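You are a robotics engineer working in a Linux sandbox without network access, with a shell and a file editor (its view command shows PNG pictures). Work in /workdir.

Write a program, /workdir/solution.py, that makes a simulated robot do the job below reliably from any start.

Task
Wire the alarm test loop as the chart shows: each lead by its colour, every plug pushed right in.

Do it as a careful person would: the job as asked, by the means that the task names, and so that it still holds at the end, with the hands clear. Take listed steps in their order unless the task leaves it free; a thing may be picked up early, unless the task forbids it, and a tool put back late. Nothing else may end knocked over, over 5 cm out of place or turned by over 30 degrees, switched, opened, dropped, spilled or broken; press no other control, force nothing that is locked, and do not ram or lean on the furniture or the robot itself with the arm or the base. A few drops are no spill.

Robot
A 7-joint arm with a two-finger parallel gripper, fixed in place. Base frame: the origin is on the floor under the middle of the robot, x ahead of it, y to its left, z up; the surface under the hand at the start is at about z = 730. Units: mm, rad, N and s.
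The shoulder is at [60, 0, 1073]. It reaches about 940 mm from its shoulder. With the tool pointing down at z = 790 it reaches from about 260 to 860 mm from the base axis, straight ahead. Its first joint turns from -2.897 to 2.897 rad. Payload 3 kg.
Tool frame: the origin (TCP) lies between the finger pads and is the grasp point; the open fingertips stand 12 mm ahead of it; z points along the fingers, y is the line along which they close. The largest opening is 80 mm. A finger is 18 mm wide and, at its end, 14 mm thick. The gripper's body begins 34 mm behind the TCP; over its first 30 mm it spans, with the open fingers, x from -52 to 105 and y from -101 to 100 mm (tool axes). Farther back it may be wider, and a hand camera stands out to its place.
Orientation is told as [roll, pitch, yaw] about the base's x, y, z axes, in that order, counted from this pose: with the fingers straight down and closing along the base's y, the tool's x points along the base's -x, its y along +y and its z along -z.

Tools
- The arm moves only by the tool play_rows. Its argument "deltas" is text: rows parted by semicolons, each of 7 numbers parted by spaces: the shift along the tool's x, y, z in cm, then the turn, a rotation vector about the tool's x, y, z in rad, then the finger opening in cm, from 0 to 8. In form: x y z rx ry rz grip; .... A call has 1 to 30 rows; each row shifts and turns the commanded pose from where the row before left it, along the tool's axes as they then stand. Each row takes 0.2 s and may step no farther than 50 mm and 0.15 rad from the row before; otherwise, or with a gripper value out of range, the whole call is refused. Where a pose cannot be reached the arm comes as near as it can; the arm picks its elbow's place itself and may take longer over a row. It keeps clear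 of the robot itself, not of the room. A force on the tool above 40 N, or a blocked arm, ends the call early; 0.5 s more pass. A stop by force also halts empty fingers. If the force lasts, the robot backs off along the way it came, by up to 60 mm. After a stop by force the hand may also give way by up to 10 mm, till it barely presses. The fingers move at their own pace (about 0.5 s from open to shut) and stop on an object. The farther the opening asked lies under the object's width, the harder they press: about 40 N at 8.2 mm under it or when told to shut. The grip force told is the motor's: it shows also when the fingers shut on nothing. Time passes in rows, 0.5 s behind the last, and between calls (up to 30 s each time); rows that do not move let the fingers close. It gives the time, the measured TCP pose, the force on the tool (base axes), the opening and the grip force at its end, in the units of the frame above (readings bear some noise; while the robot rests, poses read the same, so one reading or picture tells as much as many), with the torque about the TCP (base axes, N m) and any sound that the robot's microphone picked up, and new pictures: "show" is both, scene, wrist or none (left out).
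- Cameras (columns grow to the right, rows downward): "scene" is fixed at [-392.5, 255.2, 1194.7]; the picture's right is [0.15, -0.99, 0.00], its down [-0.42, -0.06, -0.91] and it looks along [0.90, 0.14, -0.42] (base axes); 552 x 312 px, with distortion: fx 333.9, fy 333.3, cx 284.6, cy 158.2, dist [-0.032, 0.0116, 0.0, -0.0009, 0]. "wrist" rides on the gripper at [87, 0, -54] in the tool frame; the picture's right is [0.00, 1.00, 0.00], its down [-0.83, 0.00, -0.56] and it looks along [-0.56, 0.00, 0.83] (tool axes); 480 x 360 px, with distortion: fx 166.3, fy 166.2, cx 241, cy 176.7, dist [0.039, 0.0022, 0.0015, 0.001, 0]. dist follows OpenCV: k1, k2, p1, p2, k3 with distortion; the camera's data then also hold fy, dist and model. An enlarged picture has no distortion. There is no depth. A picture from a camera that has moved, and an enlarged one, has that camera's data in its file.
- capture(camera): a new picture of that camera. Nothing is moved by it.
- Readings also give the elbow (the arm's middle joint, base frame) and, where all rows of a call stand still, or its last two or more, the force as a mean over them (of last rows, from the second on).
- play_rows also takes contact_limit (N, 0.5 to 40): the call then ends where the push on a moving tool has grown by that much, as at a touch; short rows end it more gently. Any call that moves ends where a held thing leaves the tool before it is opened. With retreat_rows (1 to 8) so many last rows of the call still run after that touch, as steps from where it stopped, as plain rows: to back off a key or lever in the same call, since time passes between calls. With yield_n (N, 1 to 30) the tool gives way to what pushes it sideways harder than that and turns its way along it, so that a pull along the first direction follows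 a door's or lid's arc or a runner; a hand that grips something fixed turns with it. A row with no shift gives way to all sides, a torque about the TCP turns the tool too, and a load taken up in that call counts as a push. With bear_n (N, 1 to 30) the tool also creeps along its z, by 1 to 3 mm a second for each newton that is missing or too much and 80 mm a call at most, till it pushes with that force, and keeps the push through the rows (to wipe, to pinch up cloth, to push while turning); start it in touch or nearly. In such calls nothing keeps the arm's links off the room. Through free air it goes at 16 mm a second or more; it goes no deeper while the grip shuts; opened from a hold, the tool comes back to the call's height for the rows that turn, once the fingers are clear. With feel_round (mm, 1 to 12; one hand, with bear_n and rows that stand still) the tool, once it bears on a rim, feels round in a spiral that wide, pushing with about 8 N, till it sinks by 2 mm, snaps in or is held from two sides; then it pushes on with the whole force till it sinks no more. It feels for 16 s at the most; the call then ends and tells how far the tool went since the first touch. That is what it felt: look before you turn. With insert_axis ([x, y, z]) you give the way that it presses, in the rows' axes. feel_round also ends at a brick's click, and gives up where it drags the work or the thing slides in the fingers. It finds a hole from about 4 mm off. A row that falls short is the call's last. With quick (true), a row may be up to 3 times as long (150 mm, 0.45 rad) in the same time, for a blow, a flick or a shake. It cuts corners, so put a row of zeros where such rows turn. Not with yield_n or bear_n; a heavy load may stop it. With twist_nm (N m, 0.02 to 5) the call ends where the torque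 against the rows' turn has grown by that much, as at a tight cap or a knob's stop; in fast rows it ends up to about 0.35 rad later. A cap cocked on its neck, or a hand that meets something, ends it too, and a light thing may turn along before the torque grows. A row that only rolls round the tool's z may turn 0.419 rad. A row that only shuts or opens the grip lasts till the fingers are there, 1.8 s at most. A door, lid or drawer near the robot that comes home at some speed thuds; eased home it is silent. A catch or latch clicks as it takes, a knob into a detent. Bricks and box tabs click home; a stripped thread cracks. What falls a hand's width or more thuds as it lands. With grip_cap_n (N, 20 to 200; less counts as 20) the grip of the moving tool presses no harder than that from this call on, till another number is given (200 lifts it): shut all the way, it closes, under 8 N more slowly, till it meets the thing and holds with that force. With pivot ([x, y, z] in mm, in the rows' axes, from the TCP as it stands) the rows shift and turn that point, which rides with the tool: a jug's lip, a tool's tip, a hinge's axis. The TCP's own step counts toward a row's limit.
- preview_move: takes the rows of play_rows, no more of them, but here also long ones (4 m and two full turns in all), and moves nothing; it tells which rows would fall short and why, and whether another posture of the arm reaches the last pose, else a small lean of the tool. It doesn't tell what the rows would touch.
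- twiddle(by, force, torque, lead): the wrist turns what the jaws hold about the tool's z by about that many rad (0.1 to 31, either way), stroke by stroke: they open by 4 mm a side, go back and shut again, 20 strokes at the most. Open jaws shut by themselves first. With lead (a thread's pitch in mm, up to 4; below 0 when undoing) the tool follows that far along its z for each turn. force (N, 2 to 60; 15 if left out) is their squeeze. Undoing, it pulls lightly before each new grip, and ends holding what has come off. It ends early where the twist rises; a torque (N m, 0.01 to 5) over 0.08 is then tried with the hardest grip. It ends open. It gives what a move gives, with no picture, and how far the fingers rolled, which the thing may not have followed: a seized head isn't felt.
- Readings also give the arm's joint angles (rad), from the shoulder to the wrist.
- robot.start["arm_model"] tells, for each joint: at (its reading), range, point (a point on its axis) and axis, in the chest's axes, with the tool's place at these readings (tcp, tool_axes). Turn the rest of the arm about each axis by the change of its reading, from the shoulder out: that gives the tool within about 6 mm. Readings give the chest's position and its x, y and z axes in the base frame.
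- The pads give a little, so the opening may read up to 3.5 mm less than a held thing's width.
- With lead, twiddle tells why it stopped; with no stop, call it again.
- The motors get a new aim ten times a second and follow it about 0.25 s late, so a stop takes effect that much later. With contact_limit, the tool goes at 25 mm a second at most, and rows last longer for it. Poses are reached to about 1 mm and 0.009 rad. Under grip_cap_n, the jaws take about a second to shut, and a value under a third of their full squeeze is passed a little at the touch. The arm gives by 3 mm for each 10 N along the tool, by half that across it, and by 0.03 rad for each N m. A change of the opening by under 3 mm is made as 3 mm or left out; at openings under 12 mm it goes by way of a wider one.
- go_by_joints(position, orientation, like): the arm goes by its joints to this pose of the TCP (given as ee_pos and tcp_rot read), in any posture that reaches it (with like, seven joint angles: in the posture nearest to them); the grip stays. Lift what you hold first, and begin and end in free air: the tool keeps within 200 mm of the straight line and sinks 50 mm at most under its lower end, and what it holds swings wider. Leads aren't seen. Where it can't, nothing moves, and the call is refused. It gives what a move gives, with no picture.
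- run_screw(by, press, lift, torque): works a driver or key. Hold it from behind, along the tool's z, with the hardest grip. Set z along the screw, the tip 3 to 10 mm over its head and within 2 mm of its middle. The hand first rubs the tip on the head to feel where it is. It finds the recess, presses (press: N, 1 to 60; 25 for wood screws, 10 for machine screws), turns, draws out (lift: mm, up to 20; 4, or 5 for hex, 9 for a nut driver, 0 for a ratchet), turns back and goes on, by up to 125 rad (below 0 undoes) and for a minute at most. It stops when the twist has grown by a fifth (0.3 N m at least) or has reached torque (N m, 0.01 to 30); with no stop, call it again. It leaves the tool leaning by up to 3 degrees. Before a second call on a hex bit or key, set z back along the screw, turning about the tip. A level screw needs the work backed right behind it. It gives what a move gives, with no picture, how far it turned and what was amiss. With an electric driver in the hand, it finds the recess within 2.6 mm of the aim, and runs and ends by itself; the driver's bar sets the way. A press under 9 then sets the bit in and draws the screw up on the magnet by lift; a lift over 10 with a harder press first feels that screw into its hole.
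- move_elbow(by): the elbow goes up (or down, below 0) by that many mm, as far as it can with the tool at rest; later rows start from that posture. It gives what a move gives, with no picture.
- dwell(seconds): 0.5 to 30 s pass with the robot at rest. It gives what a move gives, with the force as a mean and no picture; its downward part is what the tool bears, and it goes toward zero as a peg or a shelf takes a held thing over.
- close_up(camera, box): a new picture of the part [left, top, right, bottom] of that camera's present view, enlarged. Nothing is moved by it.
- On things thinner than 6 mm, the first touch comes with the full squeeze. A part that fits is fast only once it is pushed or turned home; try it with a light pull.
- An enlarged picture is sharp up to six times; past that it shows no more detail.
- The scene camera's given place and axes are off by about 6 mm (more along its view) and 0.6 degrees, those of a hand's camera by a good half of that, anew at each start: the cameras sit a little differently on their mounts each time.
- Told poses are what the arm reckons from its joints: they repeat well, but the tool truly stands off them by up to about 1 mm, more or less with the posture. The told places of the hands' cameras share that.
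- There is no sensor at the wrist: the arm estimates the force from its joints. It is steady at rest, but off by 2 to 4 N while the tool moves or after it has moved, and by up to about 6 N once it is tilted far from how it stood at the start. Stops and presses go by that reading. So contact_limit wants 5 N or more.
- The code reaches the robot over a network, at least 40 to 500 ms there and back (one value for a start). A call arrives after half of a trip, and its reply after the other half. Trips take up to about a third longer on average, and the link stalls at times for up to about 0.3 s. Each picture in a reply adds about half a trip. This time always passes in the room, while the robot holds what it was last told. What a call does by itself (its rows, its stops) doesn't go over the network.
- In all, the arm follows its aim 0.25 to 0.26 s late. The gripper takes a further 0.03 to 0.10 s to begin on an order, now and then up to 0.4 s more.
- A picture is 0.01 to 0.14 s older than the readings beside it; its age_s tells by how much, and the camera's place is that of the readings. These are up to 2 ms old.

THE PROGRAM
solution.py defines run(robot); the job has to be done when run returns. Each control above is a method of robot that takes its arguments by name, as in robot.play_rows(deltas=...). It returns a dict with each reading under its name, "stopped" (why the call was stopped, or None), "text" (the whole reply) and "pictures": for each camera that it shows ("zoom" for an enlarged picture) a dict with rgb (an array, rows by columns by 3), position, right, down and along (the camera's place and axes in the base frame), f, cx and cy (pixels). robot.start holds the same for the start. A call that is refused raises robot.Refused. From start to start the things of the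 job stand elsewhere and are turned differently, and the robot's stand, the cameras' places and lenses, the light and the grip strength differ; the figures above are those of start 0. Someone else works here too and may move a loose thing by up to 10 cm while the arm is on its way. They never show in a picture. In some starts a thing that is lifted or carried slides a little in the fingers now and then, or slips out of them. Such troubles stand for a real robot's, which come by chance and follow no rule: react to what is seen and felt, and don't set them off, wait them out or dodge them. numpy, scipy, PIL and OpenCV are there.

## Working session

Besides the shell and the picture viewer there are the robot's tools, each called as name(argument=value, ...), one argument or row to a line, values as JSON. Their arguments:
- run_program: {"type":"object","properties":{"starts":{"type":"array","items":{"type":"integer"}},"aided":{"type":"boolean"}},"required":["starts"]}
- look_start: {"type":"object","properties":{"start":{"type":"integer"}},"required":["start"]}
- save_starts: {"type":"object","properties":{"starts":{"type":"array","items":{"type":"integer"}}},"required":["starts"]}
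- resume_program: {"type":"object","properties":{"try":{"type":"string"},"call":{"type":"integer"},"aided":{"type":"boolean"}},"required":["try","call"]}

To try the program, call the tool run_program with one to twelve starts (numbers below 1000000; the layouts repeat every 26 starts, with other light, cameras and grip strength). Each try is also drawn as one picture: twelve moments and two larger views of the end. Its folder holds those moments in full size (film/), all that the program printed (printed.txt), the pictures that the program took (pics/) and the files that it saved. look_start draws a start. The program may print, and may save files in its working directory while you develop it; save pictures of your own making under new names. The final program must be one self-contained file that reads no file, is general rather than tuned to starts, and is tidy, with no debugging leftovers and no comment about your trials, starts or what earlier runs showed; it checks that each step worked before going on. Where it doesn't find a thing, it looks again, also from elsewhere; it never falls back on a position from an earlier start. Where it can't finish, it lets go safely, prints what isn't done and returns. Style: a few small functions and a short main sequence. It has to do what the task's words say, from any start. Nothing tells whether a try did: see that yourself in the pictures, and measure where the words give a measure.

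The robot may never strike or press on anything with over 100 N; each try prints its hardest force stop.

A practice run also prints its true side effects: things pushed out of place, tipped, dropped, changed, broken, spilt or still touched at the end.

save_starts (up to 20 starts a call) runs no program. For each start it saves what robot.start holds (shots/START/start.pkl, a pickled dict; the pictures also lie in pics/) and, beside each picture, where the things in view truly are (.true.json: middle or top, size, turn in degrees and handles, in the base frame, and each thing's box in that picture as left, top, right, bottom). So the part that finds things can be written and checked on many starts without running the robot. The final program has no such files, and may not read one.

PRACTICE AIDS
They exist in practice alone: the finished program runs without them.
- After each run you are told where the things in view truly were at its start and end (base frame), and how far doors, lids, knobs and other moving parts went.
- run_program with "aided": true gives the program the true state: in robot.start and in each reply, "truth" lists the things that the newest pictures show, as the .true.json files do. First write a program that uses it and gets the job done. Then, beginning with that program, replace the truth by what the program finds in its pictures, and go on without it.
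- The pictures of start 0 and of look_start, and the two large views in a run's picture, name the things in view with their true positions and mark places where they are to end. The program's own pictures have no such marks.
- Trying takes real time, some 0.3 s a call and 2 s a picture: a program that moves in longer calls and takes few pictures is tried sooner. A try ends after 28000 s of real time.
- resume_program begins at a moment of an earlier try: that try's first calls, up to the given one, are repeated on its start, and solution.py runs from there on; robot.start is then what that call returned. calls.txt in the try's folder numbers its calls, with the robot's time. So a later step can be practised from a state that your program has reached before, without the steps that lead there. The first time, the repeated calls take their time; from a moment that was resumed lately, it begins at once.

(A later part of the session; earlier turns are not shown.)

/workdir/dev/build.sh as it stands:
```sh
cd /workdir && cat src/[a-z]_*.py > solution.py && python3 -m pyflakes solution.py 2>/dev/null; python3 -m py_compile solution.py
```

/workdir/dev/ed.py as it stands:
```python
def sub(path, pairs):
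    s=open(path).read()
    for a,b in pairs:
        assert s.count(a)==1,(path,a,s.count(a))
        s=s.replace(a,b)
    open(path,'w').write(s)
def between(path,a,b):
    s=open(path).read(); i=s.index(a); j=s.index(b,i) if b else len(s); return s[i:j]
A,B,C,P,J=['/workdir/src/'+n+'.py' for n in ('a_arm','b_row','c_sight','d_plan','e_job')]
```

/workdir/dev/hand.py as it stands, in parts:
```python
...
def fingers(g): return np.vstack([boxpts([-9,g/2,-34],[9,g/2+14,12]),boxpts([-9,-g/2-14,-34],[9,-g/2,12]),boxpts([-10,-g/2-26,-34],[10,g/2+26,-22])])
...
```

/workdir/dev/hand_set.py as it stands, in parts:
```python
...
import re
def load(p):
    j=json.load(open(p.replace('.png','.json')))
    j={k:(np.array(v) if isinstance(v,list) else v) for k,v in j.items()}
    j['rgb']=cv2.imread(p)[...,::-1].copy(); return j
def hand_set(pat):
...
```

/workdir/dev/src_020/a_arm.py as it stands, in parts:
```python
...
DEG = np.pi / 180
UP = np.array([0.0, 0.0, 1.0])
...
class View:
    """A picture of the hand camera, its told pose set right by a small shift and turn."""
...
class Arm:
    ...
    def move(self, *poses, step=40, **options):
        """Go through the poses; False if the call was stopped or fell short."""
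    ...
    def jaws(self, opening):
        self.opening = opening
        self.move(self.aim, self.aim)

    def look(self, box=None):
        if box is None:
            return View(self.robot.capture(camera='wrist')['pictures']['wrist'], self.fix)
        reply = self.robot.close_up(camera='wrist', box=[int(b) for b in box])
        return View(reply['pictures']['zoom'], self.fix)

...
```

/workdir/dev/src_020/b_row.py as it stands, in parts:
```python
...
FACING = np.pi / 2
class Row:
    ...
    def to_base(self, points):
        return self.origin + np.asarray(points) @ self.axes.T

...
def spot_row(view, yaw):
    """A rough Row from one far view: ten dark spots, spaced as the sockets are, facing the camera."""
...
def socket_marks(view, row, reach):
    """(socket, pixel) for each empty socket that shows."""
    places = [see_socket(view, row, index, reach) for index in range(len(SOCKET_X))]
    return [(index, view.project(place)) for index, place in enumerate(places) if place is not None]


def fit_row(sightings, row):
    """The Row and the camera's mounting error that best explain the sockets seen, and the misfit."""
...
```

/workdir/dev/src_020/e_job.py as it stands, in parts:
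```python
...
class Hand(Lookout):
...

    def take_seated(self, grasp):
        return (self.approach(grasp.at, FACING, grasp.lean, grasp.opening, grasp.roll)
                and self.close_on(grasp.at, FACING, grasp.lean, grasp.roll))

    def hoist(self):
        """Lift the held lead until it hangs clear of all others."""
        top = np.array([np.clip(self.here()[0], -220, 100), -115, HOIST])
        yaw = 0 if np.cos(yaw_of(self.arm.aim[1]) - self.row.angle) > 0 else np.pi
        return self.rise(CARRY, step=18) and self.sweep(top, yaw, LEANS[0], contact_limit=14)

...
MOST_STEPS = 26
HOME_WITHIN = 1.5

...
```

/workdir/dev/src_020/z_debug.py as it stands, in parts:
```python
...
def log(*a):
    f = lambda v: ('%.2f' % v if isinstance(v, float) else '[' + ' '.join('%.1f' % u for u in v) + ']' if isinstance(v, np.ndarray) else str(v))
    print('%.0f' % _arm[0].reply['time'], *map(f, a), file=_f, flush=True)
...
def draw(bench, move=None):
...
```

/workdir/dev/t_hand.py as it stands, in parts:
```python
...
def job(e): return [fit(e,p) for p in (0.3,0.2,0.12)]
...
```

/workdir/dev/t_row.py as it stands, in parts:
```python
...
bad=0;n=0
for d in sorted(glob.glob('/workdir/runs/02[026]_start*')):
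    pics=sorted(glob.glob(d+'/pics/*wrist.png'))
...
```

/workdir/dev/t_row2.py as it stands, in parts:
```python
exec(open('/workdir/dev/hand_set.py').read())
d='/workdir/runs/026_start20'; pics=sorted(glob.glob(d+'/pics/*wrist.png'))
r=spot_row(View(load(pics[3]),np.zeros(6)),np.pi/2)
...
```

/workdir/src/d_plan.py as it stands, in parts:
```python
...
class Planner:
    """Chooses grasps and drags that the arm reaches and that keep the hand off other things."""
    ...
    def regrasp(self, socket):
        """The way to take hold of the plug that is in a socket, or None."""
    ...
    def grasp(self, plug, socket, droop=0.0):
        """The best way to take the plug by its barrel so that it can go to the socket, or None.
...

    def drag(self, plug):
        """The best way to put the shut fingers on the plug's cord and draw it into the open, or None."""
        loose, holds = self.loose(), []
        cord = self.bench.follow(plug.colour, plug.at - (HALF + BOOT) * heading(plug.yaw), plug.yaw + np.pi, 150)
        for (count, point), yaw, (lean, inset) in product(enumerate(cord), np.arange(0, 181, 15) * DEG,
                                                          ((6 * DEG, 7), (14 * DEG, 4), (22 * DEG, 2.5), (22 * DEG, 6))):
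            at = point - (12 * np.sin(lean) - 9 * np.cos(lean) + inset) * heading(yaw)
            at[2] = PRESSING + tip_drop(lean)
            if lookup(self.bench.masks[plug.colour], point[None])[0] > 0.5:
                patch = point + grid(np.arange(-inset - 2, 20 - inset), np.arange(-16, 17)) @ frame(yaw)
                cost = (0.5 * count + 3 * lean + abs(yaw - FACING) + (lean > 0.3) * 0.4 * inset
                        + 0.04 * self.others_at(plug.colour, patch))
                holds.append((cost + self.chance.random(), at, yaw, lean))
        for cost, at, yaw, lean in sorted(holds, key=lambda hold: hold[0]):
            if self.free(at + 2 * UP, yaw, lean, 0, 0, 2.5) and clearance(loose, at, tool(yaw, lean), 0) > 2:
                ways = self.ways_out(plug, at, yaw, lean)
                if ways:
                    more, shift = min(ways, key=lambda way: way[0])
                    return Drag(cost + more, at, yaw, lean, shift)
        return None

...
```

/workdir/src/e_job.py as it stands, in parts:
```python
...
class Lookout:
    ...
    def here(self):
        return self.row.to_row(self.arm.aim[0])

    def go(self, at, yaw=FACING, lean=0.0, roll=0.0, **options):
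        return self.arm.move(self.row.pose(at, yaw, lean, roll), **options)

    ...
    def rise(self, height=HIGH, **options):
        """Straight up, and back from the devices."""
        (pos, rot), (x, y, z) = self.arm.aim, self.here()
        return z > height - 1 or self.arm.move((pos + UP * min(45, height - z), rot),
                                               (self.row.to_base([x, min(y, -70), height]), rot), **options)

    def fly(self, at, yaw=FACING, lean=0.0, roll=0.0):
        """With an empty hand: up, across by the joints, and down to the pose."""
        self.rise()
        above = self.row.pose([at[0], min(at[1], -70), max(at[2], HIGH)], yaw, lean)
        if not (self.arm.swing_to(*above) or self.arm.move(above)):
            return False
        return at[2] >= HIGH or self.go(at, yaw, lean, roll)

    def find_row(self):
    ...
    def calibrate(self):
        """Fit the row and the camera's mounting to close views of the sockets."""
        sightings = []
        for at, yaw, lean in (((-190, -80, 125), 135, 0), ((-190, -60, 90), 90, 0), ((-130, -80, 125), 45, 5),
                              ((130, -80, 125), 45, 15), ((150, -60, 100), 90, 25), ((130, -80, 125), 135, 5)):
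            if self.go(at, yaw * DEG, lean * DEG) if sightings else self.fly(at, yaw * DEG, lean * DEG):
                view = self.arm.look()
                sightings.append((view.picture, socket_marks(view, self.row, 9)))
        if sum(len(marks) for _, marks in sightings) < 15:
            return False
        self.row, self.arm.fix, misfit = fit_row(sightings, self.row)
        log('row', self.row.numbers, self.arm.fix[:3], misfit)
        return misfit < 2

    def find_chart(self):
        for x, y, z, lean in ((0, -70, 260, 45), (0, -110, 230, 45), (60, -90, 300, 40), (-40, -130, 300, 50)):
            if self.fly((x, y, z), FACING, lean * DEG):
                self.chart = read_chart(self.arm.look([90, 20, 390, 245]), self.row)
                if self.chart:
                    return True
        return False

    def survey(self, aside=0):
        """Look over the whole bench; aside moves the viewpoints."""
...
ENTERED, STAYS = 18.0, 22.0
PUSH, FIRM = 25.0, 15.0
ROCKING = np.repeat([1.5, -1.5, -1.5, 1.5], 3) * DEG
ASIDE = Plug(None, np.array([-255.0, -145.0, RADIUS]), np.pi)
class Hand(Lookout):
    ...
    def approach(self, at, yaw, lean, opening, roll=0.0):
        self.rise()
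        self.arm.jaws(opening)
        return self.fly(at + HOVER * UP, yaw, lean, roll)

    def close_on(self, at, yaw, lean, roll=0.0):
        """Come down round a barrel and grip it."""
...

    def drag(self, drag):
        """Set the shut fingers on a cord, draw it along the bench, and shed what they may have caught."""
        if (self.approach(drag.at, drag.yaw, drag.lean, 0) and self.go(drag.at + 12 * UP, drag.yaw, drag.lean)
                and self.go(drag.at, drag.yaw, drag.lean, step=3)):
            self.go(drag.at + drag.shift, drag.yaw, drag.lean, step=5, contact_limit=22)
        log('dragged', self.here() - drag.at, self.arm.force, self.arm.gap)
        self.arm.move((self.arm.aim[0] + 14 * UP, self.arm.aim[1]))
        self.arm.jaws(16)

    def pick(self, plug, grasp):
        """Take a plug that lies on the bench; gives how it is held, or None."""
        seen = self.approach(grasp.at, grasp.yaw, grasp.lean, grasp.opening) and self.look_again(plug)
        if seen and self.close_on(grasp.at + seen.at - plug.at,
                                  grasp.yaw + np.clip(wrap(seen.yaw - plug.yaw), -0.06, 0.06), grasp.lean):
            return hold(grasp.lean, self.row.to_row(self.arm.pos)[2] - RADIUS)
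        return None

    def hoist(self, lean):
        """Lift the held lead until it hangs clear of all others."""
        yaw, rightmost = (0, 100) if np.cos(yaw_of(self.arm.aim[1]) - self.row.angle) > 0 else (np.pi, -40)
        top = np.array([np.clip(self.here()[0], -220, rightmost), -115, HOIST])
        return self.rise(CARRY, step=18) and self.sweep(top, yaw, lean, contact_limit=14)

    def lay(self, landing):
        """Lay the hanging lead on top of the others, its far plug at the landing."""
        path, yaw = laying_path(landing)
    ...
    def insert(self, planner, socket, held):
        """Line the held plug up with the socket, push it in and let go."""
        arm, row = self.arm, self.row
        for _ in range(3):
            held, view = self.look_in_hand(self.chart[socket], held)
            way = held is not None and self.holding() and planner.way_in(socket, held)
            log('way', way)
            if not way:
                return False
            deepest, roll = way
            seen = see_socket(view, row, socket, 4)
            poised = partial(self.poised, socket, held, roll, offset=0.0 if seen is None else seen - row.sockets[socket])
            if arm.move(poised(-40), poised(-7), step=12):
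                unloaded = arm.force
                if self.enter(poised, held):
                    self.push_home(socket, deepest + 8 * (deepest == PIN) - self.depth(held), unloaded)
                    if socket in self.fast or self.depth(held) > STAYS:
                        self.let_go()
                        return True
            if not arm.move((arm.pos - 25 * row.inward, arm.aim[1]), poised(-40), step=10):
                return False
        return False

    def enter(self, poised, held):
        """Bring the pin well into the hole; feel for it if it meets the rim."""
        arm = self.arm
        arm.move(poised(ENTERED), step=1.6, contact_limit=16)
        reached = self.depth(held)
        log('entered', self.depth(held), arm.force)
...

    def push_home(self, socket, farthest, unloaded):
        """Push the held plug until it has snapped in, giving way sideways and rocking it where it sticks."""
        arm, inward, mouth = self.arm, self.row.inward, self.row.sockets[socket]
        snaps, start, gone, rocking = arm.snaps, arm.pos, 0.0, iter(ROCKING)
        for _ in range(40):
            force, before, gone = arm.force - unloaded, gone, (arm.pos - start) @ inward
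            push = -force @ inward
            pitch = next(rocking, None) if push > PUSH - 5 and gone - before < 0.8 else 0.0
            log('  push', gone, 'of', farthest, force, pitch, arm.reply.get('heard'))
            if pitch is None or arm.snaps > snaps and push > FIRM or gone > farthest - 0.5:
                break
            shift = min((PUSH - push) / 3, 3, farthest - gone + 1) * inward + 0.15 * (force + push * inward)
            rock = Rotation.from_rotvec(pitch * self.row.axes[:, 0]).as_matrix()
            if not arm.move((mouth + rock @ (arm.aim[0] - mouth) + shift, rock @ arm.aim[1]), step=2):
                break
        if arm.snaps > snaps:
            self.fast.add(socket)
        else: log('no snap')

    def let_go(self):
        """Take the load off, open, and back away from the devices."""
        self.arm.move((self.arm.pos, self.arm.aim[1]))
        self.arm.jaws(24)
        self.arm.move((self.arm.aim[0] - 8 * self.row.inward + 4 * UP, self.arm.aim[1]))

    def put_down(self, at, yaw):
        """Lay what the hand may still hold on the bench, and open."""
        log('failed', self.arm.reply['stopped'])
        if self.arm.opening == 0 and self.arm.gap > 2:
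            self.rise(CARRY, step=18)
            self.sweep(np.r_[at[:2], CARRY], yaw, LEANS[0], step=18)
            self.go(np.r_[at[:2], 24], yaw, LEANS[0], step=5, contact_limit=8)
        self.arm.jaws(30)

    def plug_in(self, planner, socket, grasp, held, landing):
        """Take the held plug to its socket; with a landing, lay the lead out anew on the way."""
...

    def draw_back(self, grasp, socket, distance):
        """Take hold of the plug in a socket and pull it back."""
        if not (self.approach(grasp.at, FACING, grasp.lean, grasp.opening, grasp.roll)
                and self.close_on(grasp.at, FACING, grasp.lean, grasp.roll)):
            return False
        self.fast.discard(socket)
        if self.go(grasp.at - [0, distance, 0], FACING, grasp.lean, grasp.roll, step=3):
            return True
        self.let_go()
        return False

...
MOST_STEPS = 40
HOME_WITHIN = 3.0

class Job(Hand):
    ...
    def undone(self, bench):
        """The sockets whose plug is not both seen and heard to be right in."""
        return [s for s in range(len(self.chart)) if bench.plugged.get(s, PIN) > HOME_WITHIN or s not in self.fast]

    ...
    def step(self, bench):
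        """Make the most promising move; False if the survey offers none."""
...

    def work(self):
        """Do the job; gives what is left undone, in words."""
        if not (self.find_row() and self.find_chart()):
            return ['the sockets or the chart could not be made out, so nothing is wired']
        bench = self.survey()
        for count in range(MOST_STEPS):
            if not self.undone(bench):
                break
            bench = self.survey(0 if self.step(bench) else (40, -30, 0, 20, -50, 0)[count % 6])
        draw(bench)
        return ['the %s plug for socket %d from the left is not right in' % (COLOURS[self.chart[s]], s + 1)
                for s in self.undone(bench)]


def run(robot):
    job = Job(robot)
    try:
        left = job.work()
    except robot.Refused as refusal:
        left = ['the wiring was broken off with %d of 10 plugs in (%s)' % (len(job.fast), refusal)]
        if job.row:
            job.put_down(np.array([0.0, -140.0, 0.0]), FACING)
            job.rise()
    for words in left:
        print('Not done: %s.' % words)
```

```bash
cd /workdir && python3 - <<'E'
exec(open('/workdir/dev/ed.py').read())
sub(J,[
(between(J,'        sightings = []\n        for at, yaw','    def find_chart'),'''        pictures = []
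        for at, yaw, lean in (((-190, -80, 125), 135, 0), ((-190, -60, 90), 90, 0), ((-130, -80, 125), 45, 5),
                              ((130, -80, 125), 45, 15), ((150, -60, 100), 90, 25), ((130, -80, 125), 135, 5)):
            if self.go(at, yaw * DEG, lean * DEG) if pictures else self.fly(at, yaw * DEG, lean * DEG):
                pictures.append(self.arm.look().picture)
        row, fix = self.row, np.zeros(6)
        for reach, least in ((20, 8), (6, 15)):
            sightings = [(picture, socket_marks(View(picture, fix), row, reach)) for picture in pictures]
            if sum(len(marks) for _, marks in sightings) < least:
                return False
            row, fix, misfit = fit_row(sightings, row)
        log('row', row.numbers, fix[:3], misfit, sum(len(marks) for _, marks in sightings))
        if misfit < 2:
            self.row, self.arm.fix = row, fix
        return misfit < 2

'''),
("PUSH, FIRM = 25.0, 15.0\n","PUSH = 25.0\n"),
(between(J,'    def drag(self','    def pick'),'''    def drag(self, drag):
        """Set the shut fingers on a cord and draw it along the bench."""
        if (self.approach(drag.at, drag.yaw, drag.lean, 0) and self.go(drag.at + 12 * UP, drag.yaw, drag.lean)
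                and self.go(drag.at, drag.yaw, drag.lean, step=3)):
            self.go(drag.at + drag.shift, drag.yaw, drag.lean, step=5, contact_limit=22)
        log('dragged', self.here() - drag.at, self.arm.force, self.arm.gap)
        end = self.here()
        self.go(end + 12 * UP, drag.yaw, drag.lean)
        self.go(end + 0.4 * (drag.at - end) + 20 * UP, drag.yaw, drag.lean, step=12)
        self.shed()

    def shed(self):
        """Rise from among the cords, and shake off any that hangs on the fingers."""
        x, y, _ = self.here()
        rot = self.arm.aim[1]
        for aside in (0, 30, -30):
            self.arm.move((self.arm.aim[0] + UP * (70 - self.here()[2]), rot),
                          (self.row.to_base([x + aside, min(y, -85), 70]), rot), step=15)
            for opening in (70, 0, 70) if aside else (70,):
                self.arm.jaws(opening)
            if self.rise(contact_limit=7):
                return
            log('hooked')

'''),
(between(J,'    def push_home','    def let_go'),'''    def push_home(self, socket, farthest, unloaded):
        """Push the held plug until it has snapped in and stands, giving way sideways and rocking it if it sticks."""
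        arm, inward, mouth = self.arm, self.row.inward, self.row.sockets[socket]
        snaps, start, gone, rocking = arm.snaps, arm.pos, 0.0, iter(ROCKING)
        for _ in range(40):
            force, before, gone = arm.force - unloaded, gone, (arm.pos - start) @ inward
            push = -force @ inward
            stands = push > PUSH - 6 and gone - before < 0.8
            pitch = next(rocking, None) if stands else 0.0
            log('  push', gone, 'of', farthest, force, pitch, arm.reply.get('heard'))
            if arm.snaps > snaps:
                self.fast.add(socket)
            if stands and socket in self.fast or pitch is None or gone > farthest - 0.5:
                break
            shift = min((PUSH - push) / 3, 3, farthest - gone + 1) * inward + 0.15 * (force + push * inward)
            rock = Rotation.from_rotvec(pitch * self.row.axes[:, 0]).as_matrix()
            if not arm.move((mouth + rock @ (arm.aim[0] - mouth) + shift, rock @ arm.aim[1]), step=2):
                break
        if socket not in self.fast: log('no snap')

'''),
("        self.arm.jaws(30)\n","        self.arm.jaws(30)\n        self.shed()\n"),
(between(J,'    def draw_back','        self.fast.discard'),'''    def take_seated(self, grasp):
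        return (self.approach(grasp.at, FACING, grasp.lean, grasp.opening, grasp.roll)
                and self.close_on(grasp.at, FACING, grasp.lean, grasp.roll))

    def draw_back(self, grasp, socket, distance):
        """Take hold of the plug in a socket and pull it back."""
        if not self.take_seated(grasp):
            return False
'''),
('''            self.let_go()


# ---------------------------------------------------------------- the job''','''            self.let_go()

    def firm_up(self, grasp, socket):
        """Push a seated plug once more: a tug on its cord may have eased it out."""
        log('FIRM', socket)
        if grasp and self.take_seated(grasp):
            self.push_home(socket, 10, self.arm.force)
            self.let_go()


# ---------------------------------------------------------------- the job'''),
("HOME_WITHIN = 3.0","HOME_WITHIN = 1.5"),
(between(J,'    def work','        draw(bench)\n        return ['),'''    def wire_up(self):
        """Look and move in turn until all plugs are in; gives the last survey."""
        bench = self.survey()
        for count in range(MOST_STEPS):
            if not self.undone(bench):
                break
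            bench = self.survey(0 if self.step(bench) else (40, -30, 0, 20, -50, 0)[count % 6])
        return bench

    def work(self):
        """Do the job; gives what is left undone, in words."""
        if not (self.find_row() and self.find_chart()):
            return ['the sockets or the chart could not be made out, so nothing is wired']
        bench = self.wire_up()
        if not self.undone(bench):
            planner = Planner(self.arm, self.row, bench, self.chance)
            for socket in bench.plugged:
                self.firm_up(planner.regrasp(socket), socket)
            bench = self.wire_up()
'''),
("            job.put_down(np.array([0.0, -140.0, 0.0]), FACING)\n            job.rise()\n","            job.put_down(np.array([0.0, -140.0, 0.0]), FACING)\n"),
])
E
sh dev/build.sh; cat > dev/t_row3.py <<'E'
exec(open('/workdir/dev/hand_set.py').read().replace("def load","src=open('/workdir/src/b_row.py').read().replace('None, 7.0','None, 0.0').replace('    return best','    return best,best_score'); exec(src)\ndef load"))
S=[]
for d in sorted(glob.glob('/workdir/runs/02[026]_start*'))[::-1]:
    pics=sorted(glob.glob(d+'/pics/*wrist.png'))
    r,s=spot_row(View(load(pics[2]),np.zeros(6)),np.pi/2); S.append(round(s,1))
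    if '026_start20' in d:
        print(r.numbers,s,'others',[(None if r is None else r.numbers.round(0).tolist(),round(s,1)) for r,s in [spot_row(View(load(p),np.zeros(6)),y*DEG) for p,y in zip(pics[-3:],(45,0,-90))]])
        row=spot_row(View(load(pics[3]),np.zeros(6)),np.pi/2)[0]; P=[load(p) for p in pics[4:10]]; fix=np.zeros(6)
        for reach in (20,6):
            si=[(p,socket_marks(View(p,fix),row,reach)) for p in P]; row,fix,m=fit_row(si,row); print(sum(len(k) for _,k in si),row.numbers,fix[:3],m)
print(sorted(map(float,S)))
E
python3 dev/t_row3.py
```

```text
[ 4.61199344e+02  5.26391028e+02  7.30000000e+02 -4.27347826e-03] 5.346913241137007 others [([478.0, 395.0, 730.0, -1.0], np.float64(4.3)), ([648.0, -220.0, 730.0, -2.0], np.float64(5.4)), ([358.0, -518.0, 730.0, 3.0], np.float64(4.7))]
33 [4.59010378e+02 5.19429631e+02 7.29999089e+02 1.27189542e-03] [ 0.13623537  3.13370621 -9.03513967] 1.1254481565814236
32 [4.59254967e+02 5.19399969e+02 7.29999977e+02 1.00658555e-03] [-0.1247042   2.89870349 -8.89323327] 0.9206350559716145
[5.3, 8.9, 8.9, 9.1, 9.2, 9.3, 9.4, 9.4, 9.5, 9.5, 9.5, 9.5, 9.5, 9.5, 9.5, 9.5, 9.6, 9.6, 9.6, 9.6, 9.6, 9.6, 9.6, 9.6, 9.7, 9.7, 9.7, 9.8, 9.8, 9.8, 9.8, 9.8, 9.9, 9.9]
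```

```bash
cd /workdir && ls . src dev && wc -l src/*.py solution.py && cat src/a_arm.py src/b_row.py
```

```text
.:
__pycache__
dev
pics
runs
shots
solution.py
src
start0

dev:
base.py
build.sh
ed.py
geo.py
hand.py
hand_set.py
lay.py
ld.py
m.png
m2.png
mont.py
pic_at.py
sc0.png
sc1.png
src_017
src_020
sum.py
t_creep.py
t_droop.py
t_hand.py
t_hand2.py
t_land.py
t_roll.py
t_row.py
t_row2.py
t_row3.py
t_step.py
t_survey.py
t_x.py
w0.png
w1.png
x1.py
x2.py
x3.py
x4.py
x5.py
x6.py

src:
a_arm.py
b_row.py
c_sight.py
d_plan.py
e_job.py
z_debug.py
   180 src/a_arm.py
    91 src/b_row.py
   181 src/c_sight.py
   200 src/d_plan.py
   439 src/e_job.py
    40 src/z_debug.py
  1131 solution.py
  2262 total
"""Wire the alarm test loop: read the chart, then push each lead's plugs into their sockets."""
from collections import Counter, namedtuple
from copy import copy
from functools import partial
from itertools import product

import cv2
import numpy as np
from scipy import ndimage, optimize
from scipy.spatial.transform import Rotation

DEG = np.pi / 180
UP = np.array([0.0, 0.0, 1.0])
TOOL_DOWN = np.diag([-1.0, 1.0, -1.0])
SHOULDER = (60.0, 0.0, 0.0)


# ---------------------------------------------------------------- geometry

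def turn(axis, angle):
    return Rotation.from_euler(axis, angle).as_matrix()


def heading(yaw):
    return np.array([np.cos(yaw), np.sin(yaw), 0.0])


def wrap(angle):
    return (angle + np.pi) % (2 * np.pi) - np.pi


def tool(yaw, lean=0.0, roll=0.0):
    """Tool axes: the camera faces yaw, the fingers lean that way, and all rolls about that line."""
    return turn('z', yaw) @ turn('x', roll) @ TOOL_DOWN @ turn('y', -lean)


def yaw_of(rot):
    return np.arctan2(-rot[0, 1], rot[1, 1])


def grid(xs, ys):
    """Points (x, y, 0), rows along ys and columns along xs."""
    x, y = np.meshgrid(xs, ys)
    return np.stack([x, y, np.zeros_like(x)], -1).astype(float)


class View:
    """A picture of the hand camera, its told pose set right by a small shift and turn."""

    def __init__(self, picture, fix):
        self.picture = picture
        self.rgb = picture['rgb']
        axes = np.array([picture[k] for k in ('right', 'down', 'along')]).T
        self.eye = picture['position'] + axes @ fix[:3]
        self.axes = axes @ Rotation.from_rotvec(fix[3:]).as_matrix()

    def project(self, points):
        p, local = self.picture, (np.asarray(points) - self.eye) @ self.axes
        depth = np.maximum(local[..., 2], 1e-3)
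        x, y = np.clip(local[..., 0] / depth, -9, 9), np.clip(local[..., 1] / depth, -9, 9)
        k1, k2, p1, p2, k3 = p.get('dist', np.zeros(5))
        r = x * x + y * y
        gain = 1 + r * (k1 + r * (k2 + r * k3))
        u = x * gain + 2 * p1 * x * y + p2 * (r + 2 * x * x)
        v = y * gain + 2 * p2 * x * y + p1 * (r + 2 * y * y)
        return np.stack([p['cx'] + p['f'] * u, p['cy'] + p.get('fy', p['f']) * v], -1)

    def sees(self, points, margin=0):
        uv = self.project(points)
        return ((uv >= margin) & (uv <= np.array(self.rgb.shape[1::-1]) - 1 - margin)).all(-1)

    def sample(self, points, image=None):
        """The picture, or a map of its size, at a two-dimensional array of points."""
        uv = self.project(points).astype(np.float32)
        return cv2.remap(self.rgb if image is None else image, uv[..., 0], uv[..., 1],
                         cv2.INTER_LINEAR, borderMode=cv2.BORDER_REPLICATE)

    def around(self, point, reach, factor):
        """The pixels within reach of a point, enlarged."""
        p, corner = self.picture, self.project(point) - reach
        warp = np.c_[np.eye(2), -corner] * factor
        part = copy(self)
        part.rgb = cv2.warpAffine(self.rgb, warp, (2 * reach * factor,) * 2, flags=cv2.INTER_CUBIC)
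        part.picture = dict(p, cx=(p['cx'] - corner[0]) * factor, cy=(p['cy'] - corner[1]) * factor,
                            f=p['f'] * factor, fy=p.get('fy', p['f']) * factor)
        return part


# ---------------------------------------------------------------- the arm

class Arm:
    """Straight moves to poses in the base frame, the jaws, and the hand camera."""

    def __init__(self, robot):
        self.robot = robot
        self.fix = np.zeros(6)
        self.opening, self.snaps = 80.0, 0
        self.note(robot.start)
        self.aim = self.pos, self.rot
        self.shoulder = np.add(robot.start['chest position'], SHOULDER)
        lens = self.look().picture
        self.lens = dict(lens, position=self.rot.T @ (lens['position'] - self.pos),
                         **{k: self.rot.T @ lens[k] for k in ('right', 'down', 'along')})

    def note(self, reply):
        self.reply = reply
        self.pos = np.array(reply['ee_pos'], float)
        self.rot = turn('xyz', reply['tcp_rot']) @ TOOL_DOWN
        self.gap = reply['finger_gap']
        self.snaps += 'snap' in str(reply.get('heard'))
        self.force = np.array(reply.get('mean force', reply['wrist_force']), float)

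    def rows(self, poses, step, swing=0.14):
        """Rows from the commanded pose through the poses, each with the pose that it ends at."""
        (pos, rot), rows = self.aim, []
        for goal, axes in poses:
            spin = Rotation.from_matrix(rot.T @ axes).as_rotvec()
            count = int(np.ceil(max(np.linalg.norm(goal - pos) / step, np.linalg.norm(spin) / swing, 1)))
            shift = (goal - pos) / count
            for _ in range(count):
                numbers = np.r_[rot.T @ shift / 10, spin / count, self.opening / 10]
                pos, rot = pos + shift, rot @ Rotation.from_rotvec(spin / count).as_matrix()
                rows.append((' '.join('%.5f' % n for n in numbers), (pos, rot)))
        return rows

    def move(self, *poses, step=40, **options):
        """Go through the poses; False if the call was stopped or fell short."""
        rows = self.rows(poses, step)
        for first in range(0, len(rows), 30):
            part = rows[first:first + 30]
            self.note(self.robot.play_rows(deltas=';'.join(text for text, _ in part), **options))
            self.aim = part[-1][1]
            if self.reply['stopped'] or any(key.startswith('out of reach') for key in self.reply):
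                self.aim = self.pos, self.rot
                return False
        return True

    def swing_to(self, pos, rot):
        """Go by the joints, to the posture with the elbow up and the wrist unflipped."""
        ray = pos - self.shoulder
        azimuth = np.arctan2(ray[1], ray[0])
        like = [azimuth, 0.4, 0.0, 2.1, 0.0, 0.9, azimuth - self.unwound(pos, yaw_of(rot))]
        angles = Rotation.from_matrix(rot @ TOOL_DOWN).as_euler('xyz')
        try:
            self.note(self.robot.go_by_joints(position=pos.tolist(), orientation=angles.tolist(), like=like))
        except self.robot.Refused:
            return False
        arrived = not self.reply['stopped'] and np.linalg.norm(self.pos - pos) < 5
        self.aim = (pos, rot) if arrived else (self.pos, self.rot)
        return arrived

    def unwound(self, pos, yaw):
        """The yaw, counted from the middle of the last joint's range there without crossing its ends."""
        middle = np.arctan2(*(pos - self.shoulder)[1::-1]) + 45 * DEG
        return middle + wrap(yaw - middle)

    def within_reach(self, pos, rot, spare=0.0):
        """Whether the pose leaves the elbow a little bent and the last joint short of its ends."""
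        ray = pos - 207 * rot[:, 2] - self.shoulder
        along = ray @ rot[:, 2]
        spin = wrap(yaw_of(rot) - np.arctan2(ray[1], ray[0]) - 45 * DEG)
        return np.hypot(along, np.sqrt(ray @ ray - along ** 2) - 88) < 708 - spare and abs(spin) < 150 * DEG

    def jaws(self, opening):
        self.opening = opening
        self.move(self.aim, self.aim)

    def look(self, box=None):
        if box is None:
            return View(self.robot.capture(camera='wrist')['pictures']['wrist'], self.fix)
        reply = self.robot.close_up(camera='wrist', box=[int(b) for b in box])
        return View(reply['pictures']['zoom'], self.fix)

    def look_at(self, point, zoom):
        """An enlarged picture with the point as near its middle as can be."""
        full = np.array(self.lens['rgb'].shape[1::-1])
        size = np.round(full / zoom)
        middle = View(self.lens, self.fix).project(self.rot.T @ (point - self.pos))
        corner = np.clip(np.round(middle - size / 2), 0, full - size)
        return self.look([*corner, *(corner + size)])


# ---------------------------------------------------------------- the row of sockets

DEVICE_PITCH, SOCKET_PAIR = 133.0, 58.0
SOCKET_X = np.array([(i // 2 - 2) * DEVICE_PITCH + (i % 2 - 0.5) * SOCKET_PAIR for i in range(10)])
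SOCKET_HEIGHT, SOCKET_RADIUS = 31.0, 7.3
BENCH_TOP = 730.0
FACING = np.pi / 2


class Row:
    """The devices' frame: x along the row, y into the sockets, z up from the bench top."""

    def __init__(self, x, y, z, angle):
        self.numbers = np.array([x, y, z, angle])
        self.origin, self.angle, self.axes = self.numbers[:3], angle, turn('z', angle)
        self.inward = self.axes[:, 1]
        self.sockets = self.to_base(np.c_[SOCKET_X, np.zeros(10), np.full(10, SOCKET_HEIGHT)])

    def to_base(self, points):
        return self.origin + np.asarray(points) @ self.axes.T

    def to_row(self, points):
        return (np.asarray(points) - self.origin) @ self.axes

    def pose(self, point, yaw=FACING, lean=0.0, roll=0.0):
        """A tool pose that is given in this frame."""
        return self.to_base(point), tool(self.angle + yaw, lean, roll)


def spot_row(view, yaw):
    """A rough Row from one far view: ten dark spots, spaced as the sockets are, facing the camera."""
    level = BENCH_TOP + SOCKET_HEIGHT
    flat = grid(np.arange(-520, 520, 2), np.arange(20, 460, 2)) @ turn('z', yaw - np.pi / 2).T
    points = flat + np.r_[view.eye[:2], level]
    light = np.log(view.sample(points).max(-1) + 8.0)
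    dark = ndimage.grey_closing(ndimage.gaussian_filter(light, 1), 13) - ndimage.gaussian_filter(light, 1)
    dark = ndimage.gaussian_filter(dark, 1.5) - ndimage.gaussian_filter(dark, 6)
    peaks = (dark == ndimage.maximum_filter(dark, 9)) & (dark > 0.06) & view.sees(points)
    spots = points[peaks][np.argsort(-dark[peaks])[:200], :2]
    best, best_score = None, 7.0
    for i, j in ((0, 9), (1, 8), (0, 7), (2, 9)):
        span = spots[None] - spots[:, None]
        length = np.linalg.norm(span, axis=-1)
        fitting = (abs(length / (SOCKET_X[j] - SOCKET_X[i]) - 1) < 0.03) & (span @ heading(yaw - np.pi / 2)[:2] > length / 2)
        for a, b in zip(*np.nonzero(fitting)):
            places = spots[a] + np.outer(SOCKET_X - SOCKET_X[i], span[a, b]) / (SOCKET_X[j] - SOCKET_X[i])
            misses = np.linalg.norm(places[:, None] - spots, axis=-1).min(1)
            score = np.exp(-(misses / 6) ** 2).sum() - 20 * abs(length[a, b] / (SOCKET_X[j] - SOCKET_X[i]) - 1)
            if score > best_score:
                best, best_score = Row(*places.mean(0), BENCH_TOP, np.arctan2(*span[a, b][::-1])), score
    return best


def see_socket(view, row, index, reach):
    """Where on the devices' face an empty socket shows, within reach of where the row has it."""
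    socket, cell = row.sockets[index], 0.4
    ray = socket - view.eye
    if not view.sees(socket, 14) or ray @ row.inward < 0.4 * np.linalg.norm(ray):
        return None
    side = np.arange(-26, 27) * cell
    pattern = np.clip(np.hypot(*np.meshgrid(side, side)) - SOCKET_RADIUS + 0.5, 0, 1).astype(np.float32)
    wide = np.arange(-26 - int(reach / cell), 27 + int(reach / cell)) * cell
    face = np.array([row.axes[:, 0], UP, row.inward])
    patch = view.sample(socket + grid(wide, wide) @ face).mean(-1).astype(np.float32)
    match = cv2.matchTemplate(patch, pattern, cv2.TM_CCOEFF_NORMED)
    if match.max() < 0.7:
        return None
    peak = np.array(ndimage.center_of_mass(np.maximum(match - match.max() + 0.05, 0)))
    return socket + (wide[26] + cell * peak[::-1]) @ face[:2]


def socket_marks(view, row, reach):
    """(socket, pixel) for each empty socket that shows."""
    places = [see_socket(view, row, index, reach) for index in range(len(SOCKET_X))]
    return [(index, view.project(place)) for index, place in enumerate(places) if place is not None]


def fit_row(sightings, row):
    """The Row and the camera's mounting error that best explain the sockets seen, and the misfit."""
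    def misfit(numbers):
        sockets = Row(*numbers[:4]).sockets
        errors = [(View(picture, numbers[4:]).project(sockets[[i for i, _ in marks]]) - [m for _, m in marks])
                  * 170 / picture['f'] / 0.25 for picture, marks in sightings if marks]
        return np.r_[np.concatenate(errors).ravel(), (numbers[2] - BENCH_TOP) / 0.03,
                     numbers[4:7] / [3.0, 3.0, 6.0], numbers[7:] / 0.006]

    fit = optimize.least_squares(misfit, np.r_[row.numbers, np.zeros(6)], loss='soft_l1', x_scale='jac')
    return Row(*fit.x[:4]), fit.x[4:], np.median(abs(fit.fun))
```

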